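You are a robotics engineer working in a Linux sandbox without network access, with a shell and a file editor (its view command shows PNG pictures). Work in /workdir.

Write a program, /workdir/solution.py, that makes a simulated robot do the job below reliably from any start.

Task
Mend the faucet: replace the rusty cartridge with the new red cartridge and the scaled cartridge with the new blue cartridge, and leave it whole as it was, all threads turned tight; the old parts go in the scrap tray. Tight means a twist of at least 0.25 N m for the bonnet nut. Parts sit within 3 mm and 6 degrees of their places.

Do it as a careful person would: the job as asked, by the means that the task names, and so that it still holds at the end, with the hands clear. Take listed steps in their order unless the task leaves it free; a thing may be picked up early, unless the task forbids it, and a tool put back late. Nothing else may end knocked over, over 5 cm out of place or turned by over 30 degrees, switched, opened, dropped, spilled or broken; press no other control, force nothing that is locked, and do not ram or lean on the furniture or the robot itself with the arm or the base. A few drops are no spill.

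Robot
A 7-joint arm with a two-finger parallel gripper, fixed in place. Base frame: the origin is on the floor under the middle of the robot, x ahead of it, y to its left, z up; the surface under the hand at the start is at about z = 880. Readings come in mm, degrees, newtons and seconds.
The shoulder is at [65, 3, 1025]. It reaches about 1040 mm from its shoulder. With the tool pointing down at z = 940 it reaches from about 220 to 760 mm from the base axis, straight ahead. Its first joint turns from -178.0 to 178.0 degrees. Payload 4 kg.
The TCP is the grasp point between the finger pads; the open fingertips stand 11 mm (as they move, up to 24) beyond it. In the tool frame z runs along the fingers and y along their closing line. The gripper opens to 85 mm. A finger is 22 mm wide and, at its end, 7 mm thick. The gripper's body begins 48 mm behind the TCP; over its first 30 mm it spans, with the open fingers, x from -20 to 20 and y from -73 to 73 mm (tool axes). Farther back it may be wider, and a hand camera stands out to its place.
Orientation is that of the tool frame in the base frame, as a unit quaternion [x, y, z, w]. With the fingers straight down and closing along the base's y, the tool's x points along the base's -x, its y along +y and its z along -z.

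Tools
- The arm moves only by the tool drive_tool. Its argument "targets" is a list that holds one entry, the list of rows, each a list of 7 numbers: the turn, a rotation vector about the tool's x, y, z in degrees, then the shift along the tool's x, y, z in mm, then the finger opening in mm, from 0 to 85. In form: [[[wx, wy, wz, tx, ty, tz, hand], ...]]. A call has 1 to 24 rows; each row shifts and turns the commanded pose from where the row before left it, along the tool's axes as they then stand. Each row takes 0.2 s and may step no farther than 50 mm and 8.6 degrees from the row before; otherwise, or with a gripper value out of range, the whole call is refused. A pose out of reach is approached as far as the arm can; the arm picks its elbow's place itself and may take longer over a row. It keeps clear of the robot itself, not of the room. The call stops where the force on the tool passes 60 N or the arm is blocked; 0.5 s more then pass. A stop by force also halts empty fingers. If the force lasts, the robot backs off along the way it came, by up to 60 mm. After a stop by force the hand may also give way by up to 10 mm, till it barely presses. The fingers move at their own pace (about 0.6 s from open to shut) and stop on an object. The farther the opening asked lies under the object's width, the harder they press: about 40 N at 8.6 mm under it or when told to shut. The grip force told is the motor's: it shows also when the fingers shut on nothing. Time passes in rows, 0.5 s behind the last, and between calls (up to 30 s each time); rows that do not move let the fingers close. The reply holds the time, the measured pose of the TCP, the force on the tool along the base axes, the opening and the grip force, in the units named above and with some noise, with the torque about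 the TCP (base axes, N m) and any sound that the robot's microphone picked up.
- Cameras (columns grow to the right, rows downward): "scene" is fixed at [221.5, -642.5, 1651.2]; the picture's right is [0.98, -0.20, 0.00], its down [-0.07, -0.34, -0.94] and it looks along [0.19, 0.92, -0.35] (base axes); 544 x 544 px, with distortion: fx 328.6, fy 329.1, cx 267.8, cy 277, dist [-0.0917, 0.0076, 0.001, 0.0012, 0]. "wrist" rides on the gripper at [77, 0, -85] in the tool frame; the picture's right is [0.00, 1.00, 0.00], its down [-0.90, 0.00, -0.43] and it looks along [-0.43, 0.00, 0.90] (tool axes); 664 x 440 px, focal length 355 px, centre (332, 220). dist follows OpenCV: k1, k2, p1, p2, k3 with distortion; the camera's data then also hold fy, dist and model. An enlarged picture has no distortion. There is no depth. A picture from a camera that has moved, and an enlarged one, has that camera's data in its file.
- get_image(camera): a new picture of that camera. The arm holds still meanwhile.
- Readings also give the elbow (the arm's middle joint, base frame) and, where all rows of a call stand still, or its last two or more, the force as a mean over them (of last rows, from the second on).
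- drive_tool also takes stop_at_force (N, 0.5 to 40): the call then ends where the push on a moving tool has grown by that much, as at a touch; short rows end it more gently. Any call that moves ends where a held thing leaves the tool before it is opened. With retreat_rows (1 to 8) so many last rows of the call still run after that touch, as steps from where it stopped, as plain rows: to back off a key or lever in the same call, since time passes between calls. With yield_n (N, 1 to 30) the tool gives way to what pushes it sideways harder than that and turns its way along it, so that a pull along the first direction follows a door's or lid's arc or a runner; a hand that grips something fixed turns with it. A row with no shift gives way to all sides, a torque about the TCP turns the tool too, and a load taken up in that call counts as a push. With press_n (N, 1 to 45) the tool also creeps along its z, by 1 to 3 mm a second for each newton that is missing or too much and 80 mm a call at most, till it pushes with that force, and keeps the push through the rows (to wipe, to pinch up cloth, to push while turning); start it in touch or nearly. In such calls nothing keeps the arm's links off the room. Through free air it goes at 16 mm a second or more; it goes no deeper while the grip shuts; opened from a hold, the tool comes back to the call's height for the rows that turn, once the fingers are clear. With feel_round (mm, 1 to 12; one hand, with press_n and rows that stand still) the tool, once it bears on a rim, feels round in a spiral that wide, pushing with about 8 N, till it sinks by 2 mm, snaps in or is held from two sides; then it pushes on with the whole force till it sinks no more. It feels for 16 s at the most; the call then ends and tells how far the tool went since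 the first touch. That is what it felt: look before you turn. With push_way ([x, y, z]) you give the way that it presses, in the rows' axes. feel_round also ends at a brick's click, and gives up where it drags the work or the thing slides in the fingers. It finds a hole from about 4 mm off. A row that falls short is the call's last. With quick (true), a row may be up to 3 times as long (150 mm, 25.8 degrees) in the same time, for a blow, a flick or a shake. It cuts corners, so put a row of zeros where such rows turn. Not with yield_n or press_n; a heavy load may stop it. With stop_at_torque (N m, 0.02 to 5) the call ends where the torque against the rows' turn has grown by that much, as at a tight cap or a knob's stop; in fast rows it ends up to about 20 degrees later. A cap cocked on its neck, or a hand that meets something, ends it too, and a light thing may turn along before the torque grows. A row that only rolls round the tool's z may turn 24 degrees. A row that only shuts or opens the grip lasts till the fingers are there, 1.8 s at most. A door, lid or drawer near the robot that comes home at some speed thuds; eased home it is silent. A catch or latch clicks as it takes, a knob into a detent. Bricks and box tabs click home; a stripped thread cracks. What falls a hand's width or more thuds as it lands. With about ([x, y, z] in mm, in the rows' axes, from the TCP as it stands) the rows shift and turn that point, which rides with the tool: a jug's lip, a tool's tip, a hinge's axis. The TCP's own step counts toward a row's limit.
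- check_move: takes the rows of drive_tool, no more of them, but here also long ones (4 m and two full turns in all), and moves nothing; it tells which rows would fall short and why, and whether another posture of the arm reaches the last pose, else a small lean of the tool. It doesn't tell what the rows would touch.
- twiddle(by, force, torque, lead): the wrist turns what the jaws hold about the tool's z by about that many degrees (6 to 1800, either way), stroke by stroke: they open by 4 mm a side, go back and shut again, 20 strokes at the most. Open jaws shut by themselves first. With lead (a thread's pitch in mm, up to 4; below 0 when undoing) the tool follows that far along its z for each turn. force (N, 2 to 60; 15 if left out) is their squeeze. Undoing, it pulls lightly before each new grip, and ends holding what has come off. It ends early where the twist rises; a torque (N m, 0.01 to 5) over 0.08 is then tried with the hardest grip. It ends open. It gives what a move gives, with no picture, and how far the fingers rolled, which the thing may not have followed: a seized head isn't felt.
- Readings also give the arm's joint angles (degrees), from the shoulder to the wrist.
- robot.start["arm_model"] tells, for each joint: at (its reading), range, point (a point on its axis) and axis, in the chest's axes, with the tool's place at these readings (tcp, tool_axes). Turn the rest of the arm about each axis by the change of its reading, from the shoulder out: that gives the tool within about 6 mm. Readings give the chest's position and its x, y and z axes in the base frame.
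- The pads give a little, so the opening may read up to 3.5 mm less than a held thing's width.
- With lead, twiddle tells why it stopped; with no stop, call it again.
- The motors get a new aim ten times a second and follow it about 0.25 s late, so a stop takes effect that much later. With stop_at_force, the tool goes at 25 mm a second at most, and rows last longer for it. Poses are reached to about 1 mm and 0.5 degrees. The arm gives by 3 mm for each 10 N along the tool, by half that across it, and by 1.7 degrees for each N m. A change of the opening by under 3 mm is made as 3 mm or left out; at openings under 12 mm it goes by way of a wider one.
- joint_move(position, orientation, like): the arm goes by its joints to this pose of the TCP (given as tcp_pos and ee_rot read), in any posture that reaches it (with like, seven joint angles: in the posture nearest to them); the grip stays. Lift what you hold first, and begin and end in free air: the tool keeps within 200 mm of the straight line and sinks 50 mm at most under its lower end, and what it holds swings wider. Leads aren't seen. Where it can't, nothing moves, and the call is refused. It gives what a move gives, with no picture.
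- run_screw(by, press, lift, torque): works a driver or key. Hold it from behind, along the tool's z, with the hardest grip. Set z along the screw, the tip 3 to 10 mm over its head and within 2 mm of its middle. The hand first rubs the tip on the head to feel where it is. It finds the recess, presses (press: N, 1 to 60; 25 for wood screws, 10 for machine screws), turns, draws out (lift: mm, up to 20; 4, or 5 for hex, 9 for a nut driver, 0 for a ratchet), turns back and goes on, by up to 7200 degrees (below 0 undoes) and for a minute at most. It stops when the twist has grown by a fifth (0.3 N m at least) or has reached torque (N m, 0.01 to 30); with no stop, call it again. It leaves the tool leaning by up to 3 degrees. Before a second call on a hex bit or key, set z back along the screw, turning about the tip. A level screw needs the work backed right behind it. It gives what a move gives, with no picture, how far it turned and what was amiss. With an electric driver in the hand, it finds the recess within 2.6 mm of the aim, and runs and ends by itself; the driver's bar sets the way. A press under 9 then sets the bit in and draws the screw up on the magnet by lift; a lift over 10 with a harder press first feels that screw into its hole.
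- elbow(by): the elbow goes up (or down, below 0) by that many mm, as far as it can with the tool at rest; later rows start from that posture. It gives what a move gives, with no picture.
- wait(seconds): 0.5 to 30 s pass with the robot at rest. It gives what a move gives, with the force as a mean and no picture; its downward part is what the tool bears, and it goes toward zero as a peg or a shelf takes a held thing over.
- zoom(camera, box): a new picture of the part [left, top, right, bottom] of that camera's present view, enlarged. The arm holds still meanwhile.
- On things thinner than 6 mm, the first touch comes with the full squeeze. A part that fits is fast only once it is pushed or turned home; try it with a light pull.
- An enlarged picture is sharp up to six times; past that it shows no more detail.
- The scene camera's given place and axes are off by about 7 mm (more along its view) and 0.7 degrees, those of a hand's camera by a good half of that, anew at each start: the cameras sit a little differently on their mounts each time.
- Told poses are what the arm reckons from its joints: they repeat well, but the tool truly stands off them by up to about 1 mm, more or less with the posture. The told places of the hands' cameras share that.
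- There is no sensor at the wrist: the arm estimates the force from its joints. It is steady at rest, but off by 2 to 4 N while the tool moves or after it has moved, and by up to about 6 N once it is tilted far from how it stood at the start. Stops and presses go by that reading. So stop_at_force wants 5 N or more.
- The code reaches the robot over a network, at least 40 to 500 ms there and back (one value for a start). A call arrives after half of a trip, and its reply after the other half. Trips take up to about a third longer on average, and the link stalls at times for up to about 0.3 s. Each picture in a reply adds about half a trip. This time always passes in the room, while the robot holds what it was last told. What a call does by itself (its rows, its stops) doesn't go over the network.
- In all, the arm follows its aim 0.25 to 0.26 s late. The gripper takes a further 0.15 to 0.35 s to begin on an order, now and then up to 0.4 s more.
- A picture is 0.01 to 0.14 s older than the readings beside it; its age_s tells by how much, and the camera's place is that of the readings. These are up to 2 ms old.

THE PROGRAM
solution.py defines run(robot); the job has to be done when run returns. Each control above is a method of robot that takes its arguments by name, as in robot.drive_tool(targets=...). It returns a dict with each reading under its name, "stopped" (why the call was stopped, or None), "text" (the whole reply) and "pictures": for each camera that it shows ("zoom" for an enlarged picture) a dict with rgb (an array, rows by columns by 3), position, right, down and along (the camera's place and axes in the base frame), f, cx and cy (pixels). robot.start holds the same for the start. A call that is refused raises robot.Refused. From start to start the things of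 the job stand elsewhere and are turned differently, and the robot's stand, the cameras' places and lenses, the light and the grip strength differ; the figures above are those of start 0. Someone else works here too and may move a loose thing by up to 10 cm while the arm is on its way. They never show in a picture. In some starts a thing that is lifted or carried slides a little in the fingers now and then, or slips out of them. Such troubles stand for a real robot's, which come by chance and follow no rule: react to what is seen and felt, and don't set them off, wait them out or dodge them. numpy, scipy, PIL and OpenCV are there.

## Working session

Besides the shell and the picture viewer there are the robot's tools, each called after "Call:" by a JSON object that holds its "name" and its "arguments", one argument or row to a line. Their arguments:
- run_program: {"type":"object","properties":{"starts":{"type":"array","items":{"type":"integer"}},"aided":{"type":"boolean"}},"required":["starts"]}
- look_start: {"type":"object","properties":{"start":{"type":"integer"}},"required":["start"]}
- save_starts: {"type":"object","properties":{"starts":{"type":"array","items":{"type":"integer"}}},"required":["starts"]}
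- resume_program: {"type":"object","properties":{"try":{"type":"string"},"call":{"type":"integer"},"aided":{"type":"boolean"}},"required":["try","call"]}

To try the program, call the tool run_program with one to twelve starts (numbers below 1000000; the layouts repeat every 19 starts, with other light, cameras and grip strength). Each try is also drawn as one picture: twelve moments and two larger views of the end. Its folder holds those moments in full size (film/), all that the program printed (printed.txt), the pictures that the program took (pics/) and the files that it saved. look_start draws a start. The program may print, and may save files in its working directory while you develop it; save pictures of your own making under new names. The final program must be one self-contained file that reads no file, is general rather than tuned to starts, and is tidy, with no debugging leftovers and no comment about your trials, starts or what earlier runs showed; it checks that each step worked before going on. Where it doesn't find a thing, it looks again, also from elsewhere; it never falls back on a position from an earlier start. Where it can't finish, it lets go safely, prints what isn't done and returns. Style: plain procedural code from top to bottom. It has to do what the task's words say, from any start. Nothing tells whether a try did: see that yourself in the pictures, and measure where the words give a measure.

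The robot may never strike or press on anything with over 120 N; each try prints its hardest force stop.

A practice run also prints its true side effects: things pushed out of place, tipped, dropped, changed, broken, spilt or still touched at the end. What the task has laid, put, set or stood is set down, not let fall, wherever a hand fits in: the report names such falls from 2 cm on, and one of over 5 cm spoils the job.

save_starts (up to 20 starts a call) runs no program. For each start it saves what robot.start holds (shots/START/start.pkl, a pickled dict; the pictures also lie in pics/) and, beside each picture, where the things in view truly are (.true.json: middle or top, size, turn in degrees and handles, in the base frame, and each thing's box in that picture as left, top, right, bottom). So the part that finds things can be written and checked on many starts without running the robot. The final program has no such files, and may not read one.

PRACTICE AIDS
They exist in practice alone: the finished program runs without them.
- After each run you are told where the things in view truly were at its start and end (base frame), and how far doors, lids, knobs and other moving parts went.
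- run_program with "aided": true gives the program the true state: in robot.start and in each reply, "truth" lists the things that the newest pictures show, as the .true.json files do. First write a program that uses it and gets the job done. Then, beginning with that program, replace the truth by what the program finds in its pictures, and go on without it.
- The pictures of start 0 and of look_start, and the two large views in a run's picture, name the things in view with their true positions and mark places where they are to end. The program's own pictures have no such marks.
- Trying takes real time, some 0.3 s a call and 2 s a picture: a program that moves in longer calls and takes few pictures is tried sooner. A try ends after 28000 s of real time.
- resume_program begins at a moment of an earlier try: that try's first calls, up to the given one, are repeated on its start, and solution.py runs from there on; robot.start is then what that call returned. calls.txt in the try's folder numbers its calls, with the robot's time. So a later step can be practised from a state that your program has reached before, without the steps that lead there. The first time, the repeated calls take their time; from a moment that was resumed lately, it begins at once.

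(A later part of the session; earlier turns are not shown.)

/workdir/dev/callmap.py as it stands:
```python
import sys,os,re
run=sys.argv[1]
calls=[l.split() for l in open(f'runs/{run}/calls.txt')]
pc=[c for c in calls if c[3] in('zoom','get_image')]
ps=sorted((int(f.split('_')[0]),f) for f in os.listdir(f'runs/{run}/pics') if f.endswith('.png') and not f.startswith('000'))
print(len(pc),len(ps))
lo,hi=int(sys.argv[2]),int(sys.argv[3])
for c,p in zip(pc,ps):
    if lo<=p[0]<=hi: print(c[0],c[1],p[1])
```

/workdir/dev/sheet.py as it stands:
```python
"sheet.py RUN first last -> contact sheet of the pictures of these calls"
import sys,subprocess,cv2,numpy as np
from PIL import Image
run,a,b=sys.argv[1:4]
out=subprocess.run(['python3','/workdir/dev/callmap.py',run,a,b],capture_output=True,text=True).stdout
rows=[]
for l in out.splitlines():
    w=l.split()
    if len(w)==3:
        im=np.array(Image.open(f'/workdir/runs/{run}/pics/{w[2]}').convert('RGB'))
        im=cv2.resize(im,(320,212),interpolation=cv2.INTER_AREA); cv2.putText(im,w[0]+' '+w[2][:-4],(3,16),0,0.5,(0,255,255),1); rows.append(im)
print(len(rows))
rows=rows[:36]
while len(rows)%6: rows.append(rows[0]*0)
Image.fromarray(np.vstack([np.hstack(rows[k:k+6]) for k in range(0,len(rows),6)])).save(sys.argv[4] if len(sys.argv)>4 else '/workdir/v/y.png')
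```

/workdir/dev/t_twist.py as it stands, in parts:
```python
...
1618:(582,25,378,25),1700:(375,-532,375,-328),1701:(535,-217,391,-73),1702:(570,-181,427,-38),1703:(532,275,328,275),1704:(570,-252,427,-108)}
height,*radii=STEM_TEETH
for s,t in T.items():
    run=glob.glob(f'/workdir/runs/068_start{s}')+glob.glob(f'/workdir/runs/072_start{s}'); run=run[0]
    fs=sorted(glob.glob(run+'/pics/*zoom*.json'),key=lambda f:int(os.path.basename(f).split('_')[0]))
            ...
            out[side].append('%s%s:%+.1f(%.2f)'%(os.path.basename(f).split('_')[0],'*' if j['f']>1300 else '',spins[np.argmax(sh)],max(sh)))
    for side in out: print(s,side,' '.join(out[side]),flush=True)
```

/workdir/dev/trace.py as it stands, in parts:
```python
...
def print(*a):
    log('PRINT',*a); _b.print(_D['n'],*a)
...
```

Call:
{"name": "run_program", "arguments": {
  "starts": [1705,1706,1707,1708,1709,1710,1711,1712,1713,1714,1715,1716],
  "aided": false
}}

```text
start 1705: the program ran to its end; ended at 1617 s after 923 calls; force stops 0; side effects: none; picture: runs/077_start1705/film.png
truly, at the start (base frame, mm): red cartridge middle [263.0, 40.0, 915.0], turned -134.0 degrees; blue cartridge middle [184.0, 298.0, 915.0], turned -22.0 degrees; bonnet nut middle [532.0, 175.0, 970.0], turned -180.0 degrees; hot lever handle middle [553.0, 175.0, 1009.0], turned -180.0 degrees; bonnet nut middle [328.0, 175.0, 970.0], turned -180.0 degrees; cold lever handle middle [307.0, 175.0, 1009.0], turned -180.0 degrees; faucet scrap top [654.0, 165.0, 884.0], turned 177.0 degrees; faucet stand middle [430.0, 190.0, 985.0], turned -180.0 degrees; copper pipe piece middle [377.0, -100.0, 887.0], turned 94.0 degrees; copper pipe piece middle [308.0, -120.0, 887.0], turned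 83.0 degrees; tool battery middle [545.0, -125.0, 910.0], turned -17.0 degrees
truly, at the end (base frame, mm): bonnet nut middle [531.0, 175.0, 970.0], turned 167.0 degrees; hot lever handle middle [553.0, 175.0, 1009.0], turned 179.0 degrees; bonnet nut middle [328.0, 175.0, 970.0], turned -177.0 degrees; cold lever handle middle [307.0, 175.0, 1009.0], turned -180.0 degrees; rusty cartridge middle [634.0, 129.0, 919.0], turned 179.0 degrees; scaled cartridge middle [637.0, 200.0, 919.0], turned 140.0 degrees; faucet scrap top [654.0, 165.0, 884.0], turned 177.0 degrees; scrap tray middle [654.0, 165.0, 895.0], turned 177.0 degrees; faucet stand middle [430.0, 191.0, 985.0], turned 180.0 degrees; copper coupling middle [746.0, -25.0, 896.0], turned 25.0 degrees; faucet leaflet middle [962.0, 186.0, 1013.0], turned 178.0 degrees; thread tape spool middle [847.0, -39.0, 888.0], turned 63.0 degrees; tool battery middle [545.0, -125.0, 910.0], turned -17.0 degrees; tool battery middle [670.0, -150.0, 910.0], turned 9.0 degrees; trap washer middle [943.0, -21.0, 882.0], turned -60.0 degrees; thirty amp fuse middle [791.0, -142.0, 887.0], turned 32.0 degrees
truly, parts that move: drain drawer slides from 0 (shut) to 344 (open) mm: 0 at the start, 0 to 0 on the way, 0 at the end; tape drawer slides from 0 (shut) to 344 (open) mm: 0 at the start, 0 to 0 on the way, 0 at the end
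Trying again: the hot bonnet nut slipped out of the fingers.
The hot bonnet nut is tight, at about 0.67 N m.
The cold bonnet nut is tight, at about 0.71 N m.
Trying again: the cold handle has moved.
Trying again: the cold handle has moved.
Both cartridges are replaced, the faucet is whole again and the old parts are in the scrap tray.

start 1706: the program ran to its end; ended at 1453 s after 852 calls; force stops 0; side effects: none; picture: runs/077_start1706/film.png
truly, at the start (base frame, mm): red cartridge middle [299.0, 259.0, 915.0], turned -52.0 degrees; blue cartridge middle [234.0, 266.0, 915.0], turned 85.0 degrees; bonnet nut middle [582.0, 175.0, 970.0], turned -180.0 degrees; hot lever handle middle [603.0, 175.0, 1009.0], turned -180.0 degrees; bonnet nut middle [378.0, 175.0, 970.0], turned -180.0 degrees; cold lever handle middle [357.0, 175.0, 1009.0], turned -180.0 degrees; rusty cartridge middle [582.0, 175.0, 979.0], turned -180.0 degrees; faucet scrap top [701.0, 166.0, 884.0], turned 173.0 degrees; faucet stand middle [480.0, 190.0, 985.0], turned -180.0 degrees; copper pipe piece middle [427.0, -100.0, 887.0], turned 94.0 degrees; copper pipe piece middle [358.0, -120.0, 887.0], turned 83.0 degrees; tool battery middle [595.0, -125.0, 910.0], turned -17.0 degrees
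truly, at the end (base frame, mm): red cartridge middle [582.0, 175.0, 979.0], turned 179.0 degrees; bonnet nut middle [582.0, 175.0, 970.0], turned -180.0 degrees; hot lever handle middle [603.0, 175.0, 1009.0], turned 180.0 degrees; bonnet nut middle [378.0, 174.0, 970.0], turned -175.0 degrees; cold lever handle middle [357.0, 174.0, 1010.0], turned -179.0 degrees; rusty cartridge middle [678.0, 133.0, 919.0], turned 180.0 degrees; scaled cartridge middle [686.0, 204.0, 919.0], turned 100.0 degrees; faucet scrap top [701.0, 166.0, 884.0], turned 173.0 degrees; scrap tray middle [701.0, 166.0, 895.0], turned 173.0 degrees; faucet stand middle [480.0, 190.0, 985.0], turned -180.0 degrees; copper coupling middle [796.0, -25.0, 896.0], turned 25.0 degrees; faucet leaflet middle [1026.0, 196.0, 1013.0], turned -180.0 degrees; tool battery middle [595.0, -125.0, 910.0], turned -17.0 degrees; thread tape spool middle [897.0, -39.0, 888.0], turned 63.0 degrees; tool battery middle [720.0, -150.0, 910.0], turned 9.0 degrees; thirty amp fuse middle [841.0, -142.0, 887.0], turned 32.0 degrees
truly, parts that move: drain drawer slides from 0 (shut) to 344 (open) mm: 0 at the start, 0 to 0 on the way, 0 at the end; tape drawer slides from 0 (shut) to 344 (open) mm: 0 at the start, 0 to 0 on the way, 0 at the end
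The hot bonnet nut is tight, at about 0.70 N m.
The cold bonnet nut is tight, at about 0.71 N m.
Both cartridges are replaced, the faucet is whole again and the old parts are in the scrap tray.

start 1707: the program ran to its end; ended at 1632 s after 927 calls; force stops 0; side effects: none; picture: runs/077_start1707/film.png
truly, at the start (base frame, mm): red cartridge middle [198.0, 361.0, 915.0], turned -57.0 degrees; blue cartridge middle [245.0, 144.0, 915.0], turned 136.0 degrees; bonnet nut middle [532.0, 275.0, 970.0], turned -180.0 degrees; hot lever handle middle [553.0, 275.0, 1009.0], turned -180.0 degrees; bonnet nut middle [328.0, 275.0, 970.0], turned -180.0 degrees; cold lever handle middle [307.0, 275.0, 1009.0], turned -180.0 degrees; rusty cartridge middle [532.0, 275.0, 979.0], turned -180.0 degrees; faucet scrap top [657.0, 271.0, 884.0], turned -176.0 degrees; copper pipe piece middle [377.0, 0.0, 887.0], turned 94.0 degrees; copper pipe piece middle [308.0, -20.0, 887.0], turned 83.0 degrees; tool battery middle [545.0, -25.0, 910.0], turned -17.0 degrees; faucet stand middle [430.0, 290.0, 985.0], turned -180.0 degrees; tool battery middle [670.0, -50.0, 910.0], turned 9.0 degrees
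truly, at the end (base frame, mm): red cartridge middle [532.0, 275.0, 979.0], turned 179.0 degrees; bonnet nut middle [532.0, 275.0, 970.0], turned 171.0 degrees; hot lever handle middle [553.0, 274.0, 1009.0], turned 179.0 degrees; bonnet nut middle [328.0, 275.0, 970.0], turned -153.0 degrees; cold lever handle middle [307.0, 275.0, 1009.0], turned -179.0 degrees; rusty cartridge middle [644.0, 233.0, 919.0], turned -180.0 degrees; scaled cartridge middle [637.0, 305.0, 919.0], turned 114.0 degrees; faucet scrap top [657.0, 271.0, 884.0], turned -176.0 degrees; scrap tray middle [657.0, 271.0, 895.0], turned -176.0 degrees; faucet stand middle [430.0, 290.0, 985.0], turned 180.0 degrees; copper coupling middle [746.0, 75.0, 896.0], turned 25.0 degrees; thread tape spool middle [847.0, 61.0, 888.0], turned 63.0 degrees; tool battery middle [545.0, -25.0, 910.0], turned -17.0 degrees; tool battery middle [670.0, -50.0, 910.0], turned 9.0 degrees; faucet leaflet middle [1021.0, 254.0, 1013.0], turned -180.0 degrees; thirty amp fuse middle [791.0, -42.0, 887.0], turned 32.0 degrees
truly, parts that move: drain drawer slides from 0 (shut) to 344 (open) mm: 0 at the start, 0 to 0 on the way, 0 at the end
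The hot bonnet nut is tight, at about 0.77 N m.
Trying again: the scaled cartridge slipped out of the fingers.
Trying again: the blue cartridge slipped out of the fingers.
The cold bonnet nut is tight, at about 0.69 N m.
Both cartridges are replaced, the faucet is whole again and the old parts are in the scrap tray.

start 1708: the program ran to its end; ended at 1412 s after 952 calls; force stops 0; side effects: none; picture: runs/077_start1708/film.png
truly, at the start (base frame, mm): red cartridge middle [313.0, 189.0, 915.0], turned 13.0 degrees; blue cartridge middle [200.0, 207.0, 915.0], turned 178.0 degrees; bonnet nut middle [394.0, 429.0, 970.0], turned -135.0 degrees; hot lever handle middle [409.0, 444.0, 1009.0], turned -135.0 degrees; bonnet nut middle [250.0, 285.0, 970.0], turned -135.0 degrees; cold lever handle middle [235.0, 270.0, 1009.0], turned -135.0 degrees; faucet scrap top [526.0, 502.0, 884.0], turned -160.0 degrees; faucet stand middle [311.0, 368.0, 985.0], turned -135.0 degrees; copper pipe piece middle [479.0, 125.0, 887.0], turned 139.0 degrees; copper pipe piece middle [444.0, 62.0, 887.0], turned 128.0 degrees; tool battery middle [615.0, 226.0, 910.0], turned 28.0 degrees; scrap tray middle [526.0, 502.0, 895.0], turned -160.0 degrees; tool battery middle [721.0, 297.0, 910.0], turned 54.0 degrees; drain drawer middle [409.0, 445.0, 761.0], slid to 0.0 (shut 0.0, open 344.0); copper coupling middle [687.0, 439.0, 896.0], turned 70.0 degrees
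truly, at the end (base frame, mm): bonnet nut middle [394.0, 429.0, 970.0], turned -135.0 degrees; hot lever handle middle [409.0, 444.0, 1009.0], turned -136.0 degrees; bonnet nut middle [250.0, 285.0, 970.0], turned -134.0 degrees; cold lever handle middle [235.0, 269.0, 1009.0], turned -134.0 degrees; rusty cartridge middle [519.0, 461.0, 919.0], turned -140.0 degrees; scaled cartridge middle [497.0, 530.0, 919.0], turned -113.0 degrees; faucet scrap top [526.0, 502.0, 884.0], turned -160.0 degrees; scrap tray middle [526.0, 502.0, 895.0], turned -160.0 degrees; faucet stand middle [311.0, 368.0, 985.0], turned -135.0 degrees; copper coupling middle [687.0, 439.0, 896.0], turned 70.0 degrees; drain drawer middle [409.0, 445.0, 761.0], slid to 0.0 (shut 0.0, open 344.0); thread tape spool middle [768.0, 501.0, 888.0], turned 108.0 degrees; tool battery middle [615.0, 226.0, 910.0], turned 28.0 degrees; tool battery middle [721.0, 297.0, 910.0], turned 54.0 degrees; faucet leaflet middle [732.0, 743.0, 1013.0], turned -131.0 degrees; copper pipe piece middle [479.0, 125.0, 887.0], turned 139.0 degrees
truly, parts that move: drain drawer slides from 0 (shut) to 344 (open) mm: 0 at the start, 0 to 0 on the way, 0 at the end; tape drawer slides from 0 (shut) to 344 (open) mm: 0 at the start, 0 to 0 on the way, 0 at the end
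The hot bonnet nut is tight, at about 0.62 N m.
The cold bonnet nut is tight, at about 0.68 N m.
Trying again: the cold handle slipped out of the fingers.
Both cartridges are replaced, the faucet is whole again and the old parts are in the scrap tray.

start 1709: the program ran to its end; ended at 1848 s after 1043 calls; force stops 0; side effects: none; picture: runs/077_start1709/film.png
truly, at the start (base frame, mm): red cartridge middle [497.0, 446.0, 915.0], turned -26.0 degrees; blue cartridge middle [506.0, 204.0, 915.0], turned -36.0 degrees; bonnet nut middle [582.0, 325.0, 970.0], turned -180.0 degrees; hot lever handle middle [603.0, 325.0, 1009.0], turned 180.0 degrees; bonnet nut middle [378.0, 325.0, 970.0], turned -180.0 degrees; cold lever handle middle [357.0, 325.0, 1009.0], turned 180.0 degrees; rusty cartridge middle [582.0, 325.0, 979.0], turned -180.0 degrees; faucet scrap top [733.0, 319.0, 884.0], turned 153.0 degrees; faucet stand middle [480.0, 340.0, 985.0], turned 180.0 degrees; copper pipe piece middle [427.0, 50.0, 887.0], turned 94.0 degrees; copper pipe piece middle [358.0, 30.0, 887.0], turned 83.0 degrees
truly, at the end (base frame, mm): bonnet nut middle [582.0, 325.0, 970.0], turned -173.0 degrees; hot lever handle middle [603.0, 325.0, 1009.0], turned 180.0 degrees; bonnet nut middle [378.0, 325.0, 970.0], turned 140.0 degrees; cold lever handle middle [357.0, 325.0, 1010.0], turned 180.0 degrees; rusty cartridge middle [700.0, 293.0, 919.0], turned 160.0 degrees; scaled cartridge middle [748.0, 309.0, 919.0], turned 140.0 degrees; faucet scrap top [733.0, 319.0, 884.0], turned 153.0 degrees; scrap tray middle [733.0, 319.0, 895.0], turned 153.0 degrees; copper coupling middle [796.0, 125.0, 896.0], turned 25.0 degrees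; faucet stand middle [480.0, 340.0, 985.0], turned 180.0 degrees; thread tape spool middle [897.0, 111.0, 888.0], turned 63.0 degrees; tool battery middle [720.0, 0.0, 910.0], turned 9.0 degrees; tool battery middle [595.0, 25.0, 910.0], turned -17.0 degrees; thirty amp fuse middle [841.0, 8.0, 887.0], turned 32.0 degrees; trap washer middle [993.0, 129.0, 882.0], turned -60.0 degrees; faucet leaflet middle [1072.0, 288.0, 1013.0], turned -180.0 degrees
truly, parts that move: drain drawer slides from 0 (shut) to 344 (open) mm: 0 at the start, 0 to 0 on the way, 0 at the end; tape drawer slides from 0 (shut) to 344 (open) mm: 0 at the start, 0 to 0 on the way, 0 at the end
The hot bonnet nut is tight, at about 0.68 N m.
Trying again: the blue cartridge sits twisted.
Trying again: the cold bonnet nut has moved.
Trying again: the cold bonnet nut has moved.
The cold bonnet nut is tight, at about 0.69 N m.
Trying again: the cold handle slipped out of the fingers.
Trying again: the hand was held up on its way.
Both cartridges are replaced, the faucet is whole again and the old parts are in the scrap tray.

start 1710: the program ran to its end; ended at 1423 s after 839 calls; force stops 0; side effects: none; picture: runs/077_start1710/film.png
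truly, at the start (base frame, mm): red cartridge middle [368.0, 52.0, 915.0], turned 35.0 degrees; blue cartridge middle [291.0, 80.0, 915.0], turned 96.0 degrees; bonnet nut middle [532.0, 175.0, 970.0], turned -180.0 degrees; hot lever handle middle [553.0, 175.0, 1009.0], turned -180.0 degrees; bonnet nut middle [328.0, 175.0, 970.0], turned -180.0 degrees; cold lever handle middle [307.0, 175.0, 1009.0], turned -180.0 degrees; faucet scrap top [717.0, 168.0, 884.0], turned -172.0 degrees; copper pipe piece middle [377.0, -100.0, 887.0], turned 94.0 degrees; faucet stand middle [430.0, 190.0, 985.0], turned -180.0 degrees; copper pipe piece middle [308.0, -120.0, 887.0], turned 83.0 degrees; tool battery middle [545.0, -125.0, 910.0], turned -17.0 degrees; tool battery middle [670.0, -150.0, 910.0], turned 9.0 degrees; copper coupling middle [746.0, -25.0, 896.0], turned 25.0 degrees
truly, at the end (base frame, mm): red cartridge middle [532.0, 175.0, 979.0], turned -1.0 degrees; bonnet nut middle [532.0, 176.0, 970.0], turned 171.0 degrees; hot lever handle middle [553.0, 175.0, 1009.0], turned 179.0 degrees; bonnet nut middle [328.0, 174.0, 970.0], turned -178.0 degrees; cold lever handle middle [307.0, 174.0, 1010.0], turned -179.0 degrees; rusty cartridge middle [706.0, 129.0, 919.0], turned -180.0 degrees; scaled cartridge middle [695.0, 200.0, 919.0], turned 141.0 degrees; faucet scrap top [717.0, 168.0, 884.0], turned -172.0 degrees; scrap tray middle [717.0, 168.0, 895.0], turned -172.0 degrees; faucet stand middle [430.0, 190.0, 985.0], turned -180.0 degrees; copper coupling middle [746.0, -25.0, 896.0], turned 25.0 degrees; thread tape spool middle [847.0, -39.0, 888.0], turned 63.0 degrees; tool battery middle [545.0, -125.0, 910.0], turned -17.0 degrees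; faucet leaflet middle [1021.0, 206.0, 1013.0], turned -179.0 degrees; tool battery middle [670.0, -150.0, 910.0], turned 9.0 degrees; trap washer middle [943.0, -21.0, 882.0], turned -60.0 degrees
truly, parts that move: drain drawer slides from 0 (shut) to 344 (open) mm: 0 at the start, 0 to 0 on the way, 0 at the end; tape drawer slides from 0 (shut) to 344 (open) mm: 0 at the start, 0 to 0 on the way, 0 at the end
The hot bonnet nut is tight, at about 0.70 N m.
The cold bonnet nut is tight, at about 0.76 N m.
Both cartridges are replaced, the faucet is whole again and the old parts are in the scrap tray.

start 1711: the program ran to its end; ended at 1204 s after 832 calls; force stops 0; side effects: none; picture: runs/077_start1711/film.png
truly, at the start (base frame, mm): red cartridge middle [114.0, -248.0, 915.0], turned 133.0 degrees; blue cartridge middle [177.0, -234.0, 915.0], turned -42.0 degrees; bonnet nut middle [175.0, -532.0, 970.0], turned 90.0 degrees; hot lever handle middle [175.0, -553.0, 1009.0], turned 90.0 degrees; bonnet nut middle [175.0, -328.0, 970.0], turned 90.0 degrees; cold lever handle middle [175.0, -307.0, 1009.0], turned 90.0 degrees; rusty cartridge middle [175.0, -532.0, 979.0], turned 90.0 degrees; scaled cartridge middle [175.0, -328.0, 979.0], turned 90.0 degrees; faucet scrap top [101.0, -642.0, 884.0], turned 89.0 degrees; copper pipe piece middle [-120.0, -308.0, 887.0], turned -7.0 degrees; copper pipe piece middle [-100.0, -377.0, 887.0], turned 4.0 degrees; tool battery middle [-125.0, -545.0, 910.0], turned -107.0 degrees; tool battery middle [-150.0, -670.0, 910.0], turned -81.0 degrees; faucet stand middle [190.0, -430.0, 985.0], turned 90.0 degrees
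truly, at the end (base frame, mm): red cartridge middle [174.0, -531.0, 979.0], turned 90.0 degrees; bonnet nut middle [175.0, -532.0, 970.0], turned 78.0 degrees; hot lever handle middle [174.0, -554.0, 1009.0], turned 89.0 degrees; bonnet nut middle [175.0, -329.0, 970.0], turned 99.0 degrees; cold lever handle middle [175.0, -307.0, 1010.0], turned 89.0 degrees; rusty cartridge middle [66.0, -624.0, 919.0], turned 80.0 degrees; scaled cartridge middle [139.0, -625.0, 919.0], turned 40.0 degrees; faucet scrap top [101.0, -642.0, 884.0], turned 89.0 degrees; scrap tray middle [101.0, -642.0, 895.0], turned 89.0 degrees; faucet stand middle [190.0, -430.0, 985.0], turned 90.0 degrees; copper coupling middle [-25.0, -746.0, 896.0], turned -65.0 degrees; tool battery middle [-125.0, -545.0, 910.0], turned -107.0 degrees; tool battery middle [-150.0, -670.0, 910.0], turned -81.0 degrees; thread tape spool middle [-39.0, -847.0, 888.0], turned -27.0 degrees; thirty amp fuse middle [-142.0, -791.0, 887.0], turned -58.0 degrees; copper pipe piece middle [-100.0, -377.0, 887.0], turned 4.0 degrees
truly, parts that move: drain drawer slides from 0 (shut) to 344 (open) mm: 0 at the start, 0 to 0 on the way, 0 at the end; tape drawer slides from 0 (shut) to 344 (open) mm: 0 at the start, 0 to 0 on the way, 0 at the end
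The hot bonnet nut is tight, at about 0.72 N m.
The cold bonnet nut is tight, at about 0.75 N m.
Both cartridges are replaced, the faucet is whole again and the old parts are in the scrap tray.

start 1712: the program ran to its end; ended at 1259 s after 839 calls; force stops 0; side effects: none; picture: runs/077_start1712/film.png
truly, at the start (base frame, mm): red cartridge middle [385.0, 50.0, 915.0], turned -107.0 degrees; blue cartridge middle [270.0, -52.0, 915.0], turned -120.0 degrees; bonnet nut middle [570.0, -181.0, 970.0], turned 135.0 degrees; hot lever handle middle [586.0, -197.0, 1009.0], turned 135.0 degrees; bonnet nut middle [427.0, -38.0, 970.0], turned 135.0 degrees; cold lever handle middle [411.0, -22.0, 1009.0], turned 135.0 degrees; rusty cartridge middle [570.0, -181.0, 979.0], turned 135.0 degrees; scaled cartridge middle [427.0, -38.0, 979.0], turned 135.0 degrees; faucet scrap top [665.0, -317.0, 884.0], turned 149.0 degrees; tool battery middle [368.0, -403.0, 910.0], turned -62.0 degrees; copper pipe piece middle [267.0, -267.0, 887.0], turned 49.0 degrees; faucet stand middle [509.0, -98.0, 985.0], turned 135.0 degrees; copper pipe piece middle [203.0, -232.0, 887.0], turned 38.0 degrees; tool battery middle [439.0, -509.0, 910.0], turned -36.0 degrees; copper coupling middle [581.0, -474.0, 896.0], turned -20.0 degrees; scrap tray middle [665.0, -317.0, 895.0], turned 149.0 degrees
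truly, at the end (base frame, mm): bonnet nut middle [571.0, -181.0, 970.0], turned 136.0 degrees; hot lever handle middle [586.0, -197.0, 1009.0], turned 134.0 degrees; bonnet nut middle [427.0, -37.0, 970.0], turned 148.0 degrees; cold lever handle middle [412.0, -22.0, 1010.0], turned 134.0 degrees; rusty cartridge middle [633.0, -340.0, 919.0], turned 126.0 degrees; scaled cartridge middle [670.0, -276.0, 919.0], turned 60.0 degrees; faucet scrap top [665.0, -317.0, 884.0], turned 149.0 degrees; scrap tray middle [665.0, -317.0, 895.0], turned 149.0 degrees; faucet stand middle [510.0, -98.0, 985.0], turned 135.0 degrees; copper coupling middle [581.0, -474.0, 896.0], turned -20.0 degrees; thread tape spool middle [643.0, -556.0, 888.0], turned 18.0 degrees; tool battery middle [368.0, -403.0, 910.0], turned -62.0 degrees; tool battery middle [439.0, -509.0, 910.0], turned -36.0 degrees; faucet leaflet middle [906.0, -520.0, 1013.0], turned 137.0 degrees; thirty amp fuse middle [530.0, -589.0, 887.0], turned -13.0 degrees; trap washer middle [723.0, -610.0, 882.0], turned -105.0 degrees
truly, parts that move: drain drawer slides from 0 (shut) to 344 (open) mm: 0 at the start, 0 to 0 on the way, 0 at the end
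The hot bonnet nut is tight, at about 0.50 N m.
The cold bonnet nut is tight, at about 0.70 N m.
Both cartridges are replaced, the faucet is whole again and the old parts are in the scrap tray.

start 1713: the program ran to its end; ended at 1269 s after 802 calls; force stops 0; side effects: none; picture: runs/077_start1713/film.png
truly, at the start (base frame, mm): red cartridge middle [261.0, 75.0, 915.0], turned -14.0 degrees; blue cartridge middle [241.0, 140.0, 915.0], turned -11.0 degrees; bonnet nut middle [582.0, 25.0, 970.0], turned -180.0 degrees; hot lever handle middle [603.0, 25.0, 1009.0], turned 180.0 degrees; bonnet nut middle [378.0, 25.0, 970.0], turned -180.0 degrees; cold lever handle middle [357.0, 25.0, 1009.0], turned 180.0 degrees; rusty cartridge middle [582.0, 25.0, 979.0], turned -180.0 degrees; faucet scrap top [718.0, -30.0, 884.0], turned 155.0 degrees; copper pipe piece middle [358.0, -270.0, 887.0], turned 83.0 degrees; copper pipe piece middle [427.0, -250.0, 887.0], turned 94.0 degrees; tool battery middle [595.0, -275.0, 910.0], turned -17.0 degrees; faucet stand middle [480.0, 40.0, 985.0], turned 180.0 degrees; tool battery middle [720.0, -300.0, 910.0], turned 9.0 degrees
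truly, at the end (base frame, mm): red cartridge middle [582.0, 25.0, 979.0], turned -1.0 degrees; bonnet nut middle [582.0, 25.0, 970.0], turned -173.0 degrees; hot lever handle middle [603.0, 25.0, 1009.0], turned 179.0 degrees; bonnet nut middle [378.0, 25.0, 970.0], turned -177.0 degrees; cold lever handle middle [357.0, 25.0, 1009.0], turned 179.0 degrees; rusty cartridge middle [689.0, -56.0, 919.0], turned 180.0 degrees; scaled cartridge middle [719.0, 9.0, 919.0], turned -160.0 degrees; faucet scrap top [718.0, -30.0, 884.0], turned 155.0 degrees; scrap tray middle [718.0, -30.0, 895.0], turned 155.0 degrees; copper coupling middle [796.0, -175.0, 896.0], turned 25.0 degrees; faucet stand middle [480.0, 40.0, 985.0], turned 180.0 degrees; drain drawer middle [604.0, 26.0, 761.0], slid to 0.0 (shut 0.0, open 344.0); tool battery middle [595.0, -275.0, 910.0], turned -17.0 degrees; tool battery middle [720.0, -300.0, 910.0], turned 9.0 degrees; thirty amp fuse middle [841.0, -292.0, 887.0], turned 32.0 degrees; faucet leaflet middle [1062.0, 35.0, 1013.0], turned -176.0 degrees
truly, parts that move: drain drawer slides from 0 (shut) to 344 (open) mm: 0 at the start, 0 to 0 on the way, 0 at the end; tape drawer slides from 0 (shut) to 344 (open) mm: 0 at the start, 0 to 0 on the way, 0 at the end
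The hot bonnet nut is tight, at about 0.70 N m.
The cold bonnet nut is tight, at about 0.60 N m.
Both cartridges are replaced, the faucet is whole again and the old parts are in the scrap tray.

start 1714: the program ran to its end; ended at 1616 s after 1040 calls; force stops 0; side effects: none; picture: runs/077_start1714/film.png
truly, at the start (base frame, mm): red cartridge middle [334.0, -57.0, 915.0], turned -166.0 degrees; blue cartridge middle [256.0, -167.0, 915.0], turned -114.0 degrees; bonnet nut middle [535.0, -287.0, 970.0], turned 135.0 degrees; hot lever handle middle [550.0, -303.0, 1009.0], turned 135.0 degrees; bonnet nut middle [391.0, -144.0, 970.0], turned 135.0 degrees; cold lever handle middle [376.0, -128.0, 1009.0], turned 135.0 degrees; faucet scrap top [662.0, -354.0, 884.0], turned 117.0 degrees; faucet stand middle [474.0, -205.0, 985.0], turned 135.0 degrees; copper pipe piece middle [231.0, -373.0, 887.0], turned 49.0 degrees; copper pipe piece middle [168.0, -338.0, 887.0], turned 38.0 degrees
truly, at the end (base frame, mm): red cartridge middle [535.0, -287.0, 979.0], turned 139.0 degrees; bonnet nut middle [535.0, -287.0, 970.0], turned 136.0 degrees; hot lever handle middle [551.0, -303.0, 1009.0], turned 134.0 degrees; bonnet nut middle [392.0, -144.0, 970.0], turned 157.0 degrees; cold lever handle middle [376.0, -128.0, 1009.0], turned 135.0 degrees; rusty cartridge middle [623.0, -356.0, 919.0], turned 140.0 degrees; scaled cartridge middle [686.0, -323.0, 919.0], turned 120.0 degrees; faucet scrap top [662.0, -354.0, 884.0], turned 117.0 degrees; scrap tray middle [662.0, -354.0, 895.0], turned 117.0 degrees; faucet stand middle [474.0, -204.0, 985.0], turned 135.0 degrees; drain drawer middle [552.0, -303.0, 761.0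], slid to 0.0 (shut 0.0, open 344.0); copper coupling middle [546.0, -580.0, 896.0], turned -20.0 degrees; thread tape spool middle [607.0, -662.0, 888.0], turned 18.0 degrees; tool battery middle [333.0, -509.0, 910.0], turned -62.0 degrees; faucet leaflet middle [899.0, -628.0, 1013.0], turned 130.0 degrees; tool battery middle [403.0, -615.0, 910.0], turned -36.0 degrees
truly, parts that move: drain drawer slides from 0 (shut) to 344 (open) mm: 0 at the start, 0 to 0 on the way, 0 at the end; tape drawer slides from 0 (shut) to 344 (open) mm: 0 at the start, 0 to 0 on the way, 0 at the end
The hot bonnet nut is tight, at about 0.62 N m.
The cold bonnet nut is tight, at about 0.79 N m.
Trying again: the cold handle slipped out of the fingers.
Trying again: the cold handle slipped out of the fingers.
Both cartridges are replaced, the faucet is whole again and the old parts are in the scrap tray.

start 1715: the program ran to its end; ended at 1199 s after 830 calls; force stops 0; side effects: none; picture: runs/077_start1715/film.png
truly, at the start (base frame, mm): red cartridge middle [657.0, 308.0, 915.0], turned -166.0 degrees; blue cartridge middle [263.0, 155.0, 915.0], turned 108.0 degrees; bonnet nut middle [582.0, 225.0, 970.0], turned -180.0 degrees; hot lever handle middle [603.0, 225.0, 1009.0], turned -180.0 degrees; bonnet nut middle [378.0, 225.0, 970.0], turned -180.0 degrees; cold lever handle middle [357.0, 225.0, 1009.0], turned -180.0 degrees; faucet scrap top [725.0, 156.0, 884.0], turned -179.0 degrees; faucet stand middle [480.0, 240.0, 985.0], turned -180.0 degrees; copper pipe piece middle [358.0, -70.0, 887.0], turned 83.0 degrees
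truly, at the end (base frame, mm): bonnet nut middle [582.0, 225.0, 970.0], turned -180.0 degrees; hot lever handle middle [603.0, 225.0, 1009.0], turned 179.0 degrees; bonnet nut middle [378.0, 225.0, 970.0], turned -174.0 degrees; cold lever handle middle [357.0, 225.0, 1010.0], turned 180.0 degrees; rusty cartridge middle [706.0, 121.0, 919.0], turned 160.0 degrees; scaled cartridge middle [706.0, 193.0, 919.0], turned -160.0 degrees; faucet scrap top [725.0, 156.0, 884.0], turned -179.0 degrees; scrap tray middle [725.0, 156.0, 895.0], turned -179.0 degrees; faucet stand middle [480.0, 241.0, 985.0], turned -180.0 degrees; copper coupling middle [796.0, 25.0, 896.0], turned 25.0 degrees; tool battery middle [595.0, -75.0, 910.0], turned -17.0 degrees; tool battery middle [720.0, -100.0, 910.0], turned 9.0 degrees; thread tape spool middle [897.0, 11.0, 888.0], turned 63.0 degrees; thirty amp fuse middle [841.0, -92.0, 887.0], turned 32.0 degrees; copper pipe piece middle [427.0, -50.0, 887.0], turned 94.0 degrees; trap washer middle [993.0, 29.0, 882.0], turned -60.0 degrees
truly, parts that move: drain drawer slides from 0 (shut) to 344 (open) mm: 0 at the start, 0 to 0 on the way, 0 at the end; tape drawer slides from 0 (shut) to 344 (open) mm: 0 at the start, 0 to 0 on the way, 0 at the end
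The hot bonnet nut is tight, at about 0.62 N m.
The cold bonnet nut is tight, at about 0.84 N m.
Both cartridges are replaced, the faucet is whole again and the old parts are in the scrap tray.

start 1716: the program ran to its end; ended at 1624 s after 882 calls; force stops 0; side effects: none; picture: runs/077_start1716/film.png
truly, at the start (base frame, mm): red cartridge middle [241.0, -84.0, 915.0], turned 93.0 degrees; blue cartridge middle [299.0, -7.0, 915.0], turned 173.0 degrees; bonnet nut middle [535.0, -217.0, 970.0], turned 135.0 degrees; hot lever handle middle [550.0, -232.0, 1009.0], turned 135.0 degrees; bonnet nut middle [391.0, -73.0, 970.0], turned 135.0 degrees; cold lever handle middle [376.0, -58.0, 1009.0], turned 135.0 degrees; faucet scrap top [590.0, -373.0, 884.0], turned 148.0 degrees; faucet stand middle [474.0, -134.0, 985.0], turned 135.0 degrees
truly, at the end (base frame, mm): bonnet nut middle [535.0, -217.0, 970.0], turned 141.0 degrees; hot lever handle middle [550.0, -232.0, 1009.0], turned 134.0 degrees; bonnet nut middle [391.0, -73.0, 970.0], turned 140.0 degrees; cold lever handle middle [376.0, -58.0, 1009.0], turned 135.0 degrees; rusty cartridge middle [575.0, -363.0, 919.0], turned 120.0 degrees; scaled cartridge middle [625.0, -353.0, 919.0], turned 114.0 degrees; faucet scrap top [591.0, -374.0, 884.0], turned 148.0 degrees; scrap tray middle [591.0, -374.0, 895.0], turned 148.0 degrees; copper coupling middle [546.0, -509.0, 896.0], turned -20.0 degrees; faucet stand middle [474.0, -134.0, 985.0], turned 135.0 degrees; thread tape spool middle [607.0, -591.0, 888.0], turned 18.0 degrees; tool battery middle [333.0, -438.0, 910.0], turned -62.0 degrees; tool battery middle [403.0, -544.0, 910.0], turned -36.0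 degrees; thirty amp fuse middle [495.0, -625.0, 887.0], turned -13.0 degrees; trap washer middle [688.0, -646.0, 882.0], turned -105.0 degrees; faucet leaflet middle [884.0, -573.0, 1013.0], turned 127.0 degrees
truly, parts that move: drain drawer slides from 0 (shut) to 344 (open) mm: 0 at the start, 0 to 0 on the way, 0 at the end; tape drawer slides from 0 (shut) to 344 (open) mm: 0 at the start, 0 to 0 on the way, 0 at the end
The hot bonnet nut is tight, at about 0.70 N m.
The cold bonnet nut is tight, at about 0.69 N m.
Trying again: the cold handle has slid in the fingers.
Both cartridges are replaced, the faucet is whole again and the old parts are in the scrap tray.
```

```bash
cd /workdir && cmp solution.py old/solution_final_068.py && echo same && python3 dev/seat.py '077_*' && grep -n "held up" -B32 -A3 src/c_clear.py | sed -n 1,70p; python3 - <<'E'
for s in (1709,):
    L=[l.split() for l in open(f'/workdir/runs/077_start{s}/calls.txt')]
    out=[];n=0
    for k,l in enumerate(L):
        if l[3]=='drive_tool': n+=1
        else:
            if n>35: out.append((int(L[k-1][0]),n,L[k-1][1]))
            n=0
    print(s,out,len(L))
E
```

```text
same
144-
145-def cross_to(p, R):
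146-    """Go to a pose by the lowest way that is clear, with whatever the hand holds; by feel if it is tight."""
147-    points = hand_points(S['width'] if S['held'] else max(S['width'], S['grip']))
148-    if S['held']:
149-        points = np.vstack([points, part_points(S['held']['shape'], *S['held']['grasp']['hold'])])
150-    blocks = obstacles()
151-    wanted = min(15, room(blocks, points, [(S['p'], S['R']), (p, R)]) - 1)
152-    floor = S['bench'] + (25 if S['held'] else 80) - min((points @ R[2]).min(), (points @ S['R'][2]).min())
153-    if apart(p, S['p']) < 5 and angle_between(R, S['R']) < 15:
154-        floor = S['bench']
155-    lowest, allowed = min(p[2], S['p'][2], floor) - 1, max(strain(S['p'], S['R']), strain(p, R), 0) + 5
156-    merit, best = -np.inf, None
157-    for cost, way in ways_to(p, R, floor):
158-        if wanted - cost / 100 <= merit:
159-            break
160-        rising, across, sinking = route(*way, 14)
161-        poses = rising + across + sinking
162-        if all(q[2] > lowest and strain(q, Q) < allowed for q, Q in poses):
163-            least = max(merit + cost / 100, min(wanted, 0) - 3)
164-            spare = min(room(blocks, points, poses[::4] + poses, least), wanted)
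165-            if spare >= least and not any(cluttered(points, *pose) for pose in across):
166-                merit, best = spare - cost / 100, way
167-                care = {'stop_at_force': 12} if spare < 2 else {}
168-    if not best:
169-        raise Trouble('there is no clear way for the hand')
170-    for leg in route(*best, 30):
171-        end, axes = leg[-1]
172-        if np.linalg.norm(end - S['p']) > 1 or angle_between(axes, S['R']) > 0.5:
173-            if not follow(leg, **care)['stopped'] and 6 < np.linalg.norm(end - S['p']) < 25:
174-                move(end, axes, **care)
175-            if np.linalg.norm(end - S['p']) > 6:
176:                raise Trouble('the hand was held up on its way')
177-
178-
179-def travel(p, R):
1709 [(174, 46, '318.1'), (379, 74, '703.8'), (546, 72, '978.9'), (877, 92, '1535.5')] 1043
```

View /workdir/v/z.png

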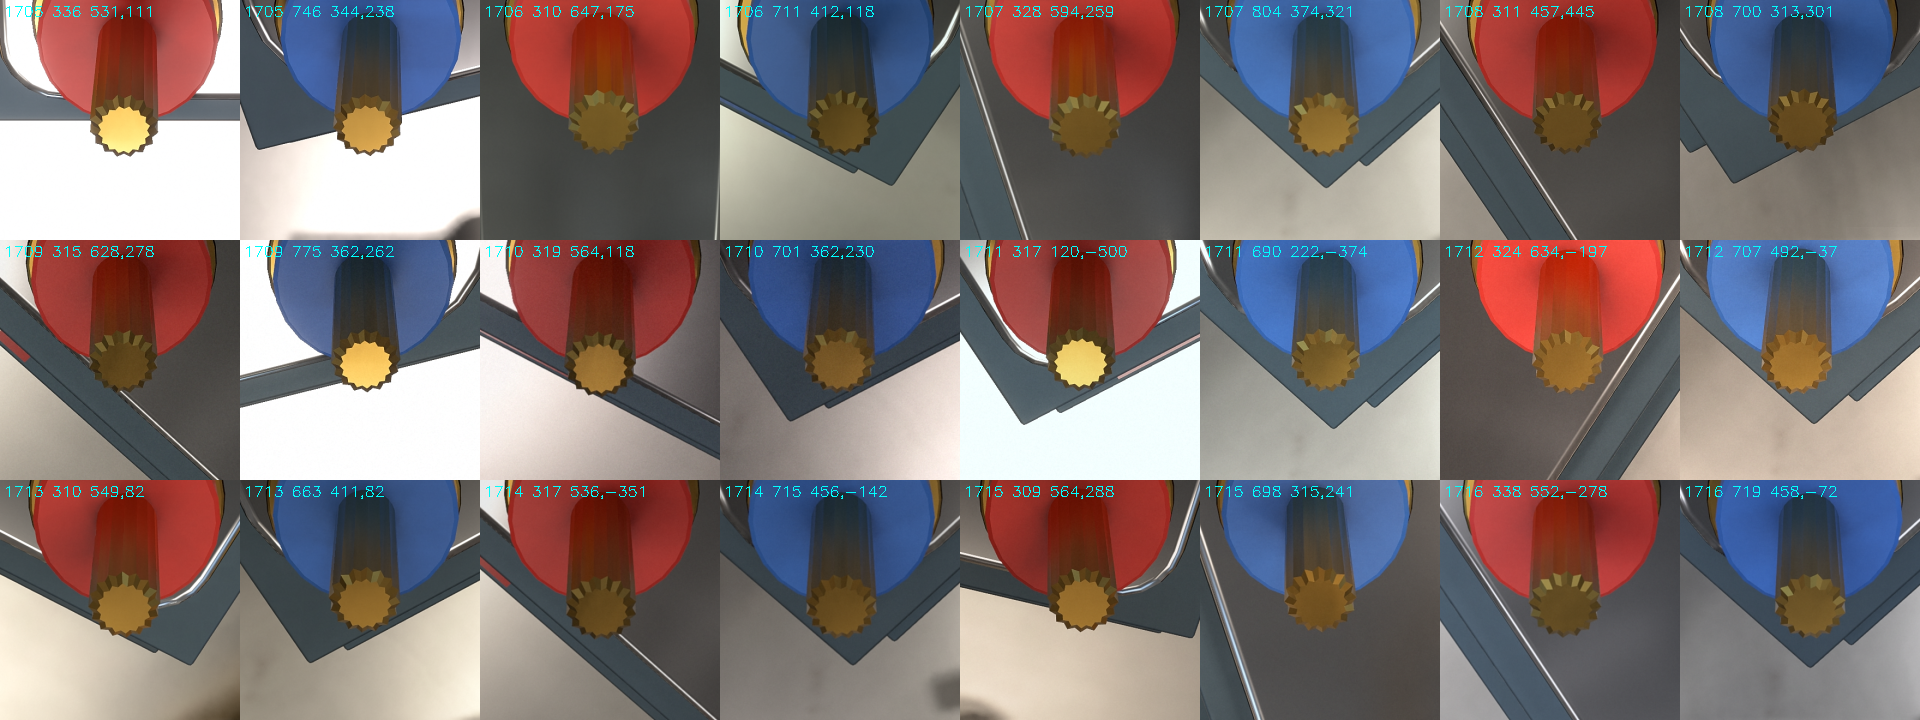

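```bash
cd /workdir && python3 dev/sheet.py 077_start1709 945 1110 v/y.png; sed -n 895,1010p runs/077_start1709/calls.txt | awk '{printf "%s:%s:%s ",$1,$2,substr($4,1,5)}'; echo; python3 - <<'E'
s=open('/workdir/dev/t_twist.py').read()
i=s.index('T={'); j=s.index('height,*radii')
s=s[:i]+"T={1705:(532,175,328,175),1706:(582,175,378,175),1707:(532,275,328,275),1708:(394,429,250,285),1709:(582,325,378,325),1710:(532,175,328,175),1711:(175,-532,175,-328),1712:(570,-181,427,-38),1713:(582,25,378,25),1714:(535,-287,391,-144),1715:(582,225,378,225),1716:(535,-217,391,-73)}\n"+s[j:]
s=s.replace("068_start","077_start").replace("' '.join(out[side])","' '.join(out[side][-6:])")
open('/workdir/dev/t_twist2.py','w').write(s)
E
timeout 500 python3 dev/t_twist2.py
```

```text
29
895:1565.7:drive 896:1567.6:drive 897:1568.9:drive 898:1570.4:drive 899:1573.5:drive 900:1574.5:drive 901:1578.1:drive 902:1579.2:drive 903:1579.5:get_i 904:1581.4:drive 905:1587.2:drive 906:1588.4:drive 907:1588.7:get_i 908:1592.2:drive 909:1593.2:drive 910:1593.6:get_i 911:1596.2:drive 912:1597.3:drive 913:1597.6:get_i 914:1600.3:drive 915:1601.4:drive 916:1601.8:get_i 917:1605.4:drive 918:1606.6:drive 919:1607.0:get_i 920:1609.7:drive 921:1610.1:get_i 922:1613.5:drive 923:1614.5:drive 924:1614.9:zoom 925:1619.1:drive 926:1620.2:drive 927:1620.5:zoom 928:1626.4:drive 929:1628.0:drive 930:1628.4:zoom 931:1644.4:drive 932:1645.4:drive 933:1645.8:get_i 934:1646.5:get_i 935:1651.3:drive 936:1652.3:drive 937:1653.6:drive 938:1654.6:drive 939:1655.7:drive 940:1658.9:drive 941:1661.6:drive 942:1662.9:drive 943:1664.1:drive 944:1665.8:drive 945:1666.9:drive 946:1668.7:drive 947:1669.8:drive 948:1671.8:drive 949:1673.3:drive 950:1674.8:drive 951:1676.0:drive 952:1677.3:drive 953:1678.8:drive 954:1680.5:drive 955:1680.8:zoom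 956:1684.9:drive 957:1685.2:zoom 958:1689.3:drive 959:1690.3:drive 960:1690.7:zoom 961:1709.2:drive 962:1710.5:drive 963:1710.8:get_i 964:1717.4:drive 965:1718.4:drive 966:1719.6:drive 967:1720.6:drive 968:1721.7:drive 969:1722.7:drive 970:1726.2:drive 971:1727.5:drive 972:1728.5:drive 973:1730.7:drive 974:1731.9:drive 975:1733.3:drive 976:1734.8:drive 977:1736.0:drive 978:1741.7:drive 979:1742.7:drive 980:1743.8:drive 981:1744.8:drive 982:1745.8:drive 983:1746.9:drive 984:1747.2:zoom 985:1750.2:drive 986:1751.6:drive 987:1753.1:drive 988:1754.3:drive 989:1755.6:drive 990:1756.7:drive 991:1760.8:drive 992:1761.8:drive 993:1762.2:zoom 994:1765.4:drive 995:1765.7:zoom 996:1767.7:drive 997:1772.3:drive 998:1774.0:drive 999:1774.3:zoom 1000:1775.6:drive 1001:1778.6:drive 1002:1779.7:drive 1003:1780.7:drive 1004:1781.8:drive 1005:1783.2:drive 1006:1784.5:drive 1007:1785.9:drive 1008:1788.9:drive 1009:1793.5:drive 1010:1794.6:drive 
1705 hot 177:+0.5(0.58) 227:+0.5(0.60) 335:-1.0(0.54) 336*:-1.0(0.73) 341:-0.5(0.53) 489:-1.5(0.53)
1705 cold 653:+0.0(0.69) 679:+0.0(0.65) 685:-0.5(0.69) 778:+0.0(0.57) 881:-0.5(0.58) 887:-0.5(0.60)
1706 hot 309:+0.0(0.47) 310*:+0.0(0.46) 317:+0.0(0.40) 345:+0.5(0.33) 438:-1.5(0.34) 442:-1.0(0.33)
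1706 cold 710:+0.0(0.44) 711*:-0.5(0.46) 715:+0.5(0.35) 738:-0.5(0.39) 846:-1.5(0.38) 854:-2.5(0.34)
1707 hot 328*:-0.5(0.36)
1707 cold 803:-0.5(0.35) 804*:+0.0(0.36)
1708 hot 310:-0.5(0.65) 311*:-0.5(0.85) 317:-0.5(0.63) 345:-0.5(0.60) 427:-1.0(0.65) 432:-1.0(0.69)
1708 cold 699:+0.5(0.61) 700*:+0.0(0.86) 707:+0.0(0.66) 730:+0.5(0.62) 903:+0.0(0.40) 965:+0.5(0.61)
1709 hot 314:+0.5(0.59) 315*:+0.5(0.81) 320:+0.5(0.59) 348:+0.0(0.51) 431:+0.0(0.62) 437:+0.0(0.61)
1709 cold 781:-1.0(0.64) 822:-1.0(0.63) 845:-0.5(0.68) 944:-1.0(0.62) 949:-1.0(0.60) 1060:-1.5(0.64)
1710 hot 318:-0.5(0.39) 319*:-0.5(0.52) 325:-0.5(0.54) 349:-1.0(0.45) 429:-1.5(0.41) 434:-1.5(0.38)
1710 cold 700:+0.0(0.47) 701*:-0.5(0.53) 705:+0.0(0.45) 728:-1.0(0.42) 834:-2.0(0.45) 843:-2.0(0.50)
1711 hot 317*:+0.5(0.83) 322:+0.0(0.59) 347:-0.5(0.60) 432:-1.0(0.58) 434:+0.0(0.55) 439:+0.0(0.54)
1711 cold 629:+0.0(0.72) 635:+0.0(0.69) 696:+0.0(0.70) 719:+0.5(0.60) 828:+0.0(0.60) 833:+0.0(0.60)
1712 hot 321:+1.0(0.55) 324*:+1.0(0.58) 330:+1.0(0.56) 358:+0.5(0.51) 445:+0.5(0.41) 450:+0.5(0.43)
1712 cold 642:+0.0(0.46) 707*:+1.0(0.41) 712:+0.5(0.54) 736:+0.5(0.53) 831:+0.5(0.54) 841:+0.5(0.51)
1713 hot 309:-1.0(0.45) 310*:-0.5(0.48) 314:-1.0(0.39) 337:-0.5(0.39) 409:-1.0(0.40) 413:-1.5(0.42)
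1713 cold 595:+0.5(0.49) 601:+0.0(0.49) 662:-1.0(0.48) 663*:-1.0(0.55) 668:-0.5(0.46) 691:-1.0(0.41)
1714 hot 317*:+1.0(0.62) 323:+1.0(0.51) 326:+1.0(0.46) 356:+0.5(0.52) 442:+4.5(0.51) 446:+5.0(0.51)
1714 cold 720:+1.0(0.58) 746:+0.5(0.55) 860:+0.5(0.52) 865:+0.5(0.50) 1013:+0.5(0.49) 1058:+0.0(0.51)
1715 hot 308:+0.0(0.55) 309*:+0.0(0.79) 314:+0.0(0.58) 335:+0.0(0.59) 425:-0.5(0.58) 430:+0.0(0.62)
1715 cold 697:-0.5(0.64) 698*:+0.0(0.79) 703:+0.0(0.63) 730:+0.0(0.61) 830:-1.0(0.59) 835:-0.5(0.59)
1716 hot 337:+0.0(0.53) 338*:+0.5(0.56) 346:+0.5(0.47) 365:+0.5(0.38) 451:-0.5(0.43) 457:-1.0(0.42)
1716 cold 719*:-0.5(0.57) 725:+0.0(0.51) 746:-0.5(0.43) 844:-1.0(0.47) 848:-1.0(0.44) 884:-0.5(0.46)
```

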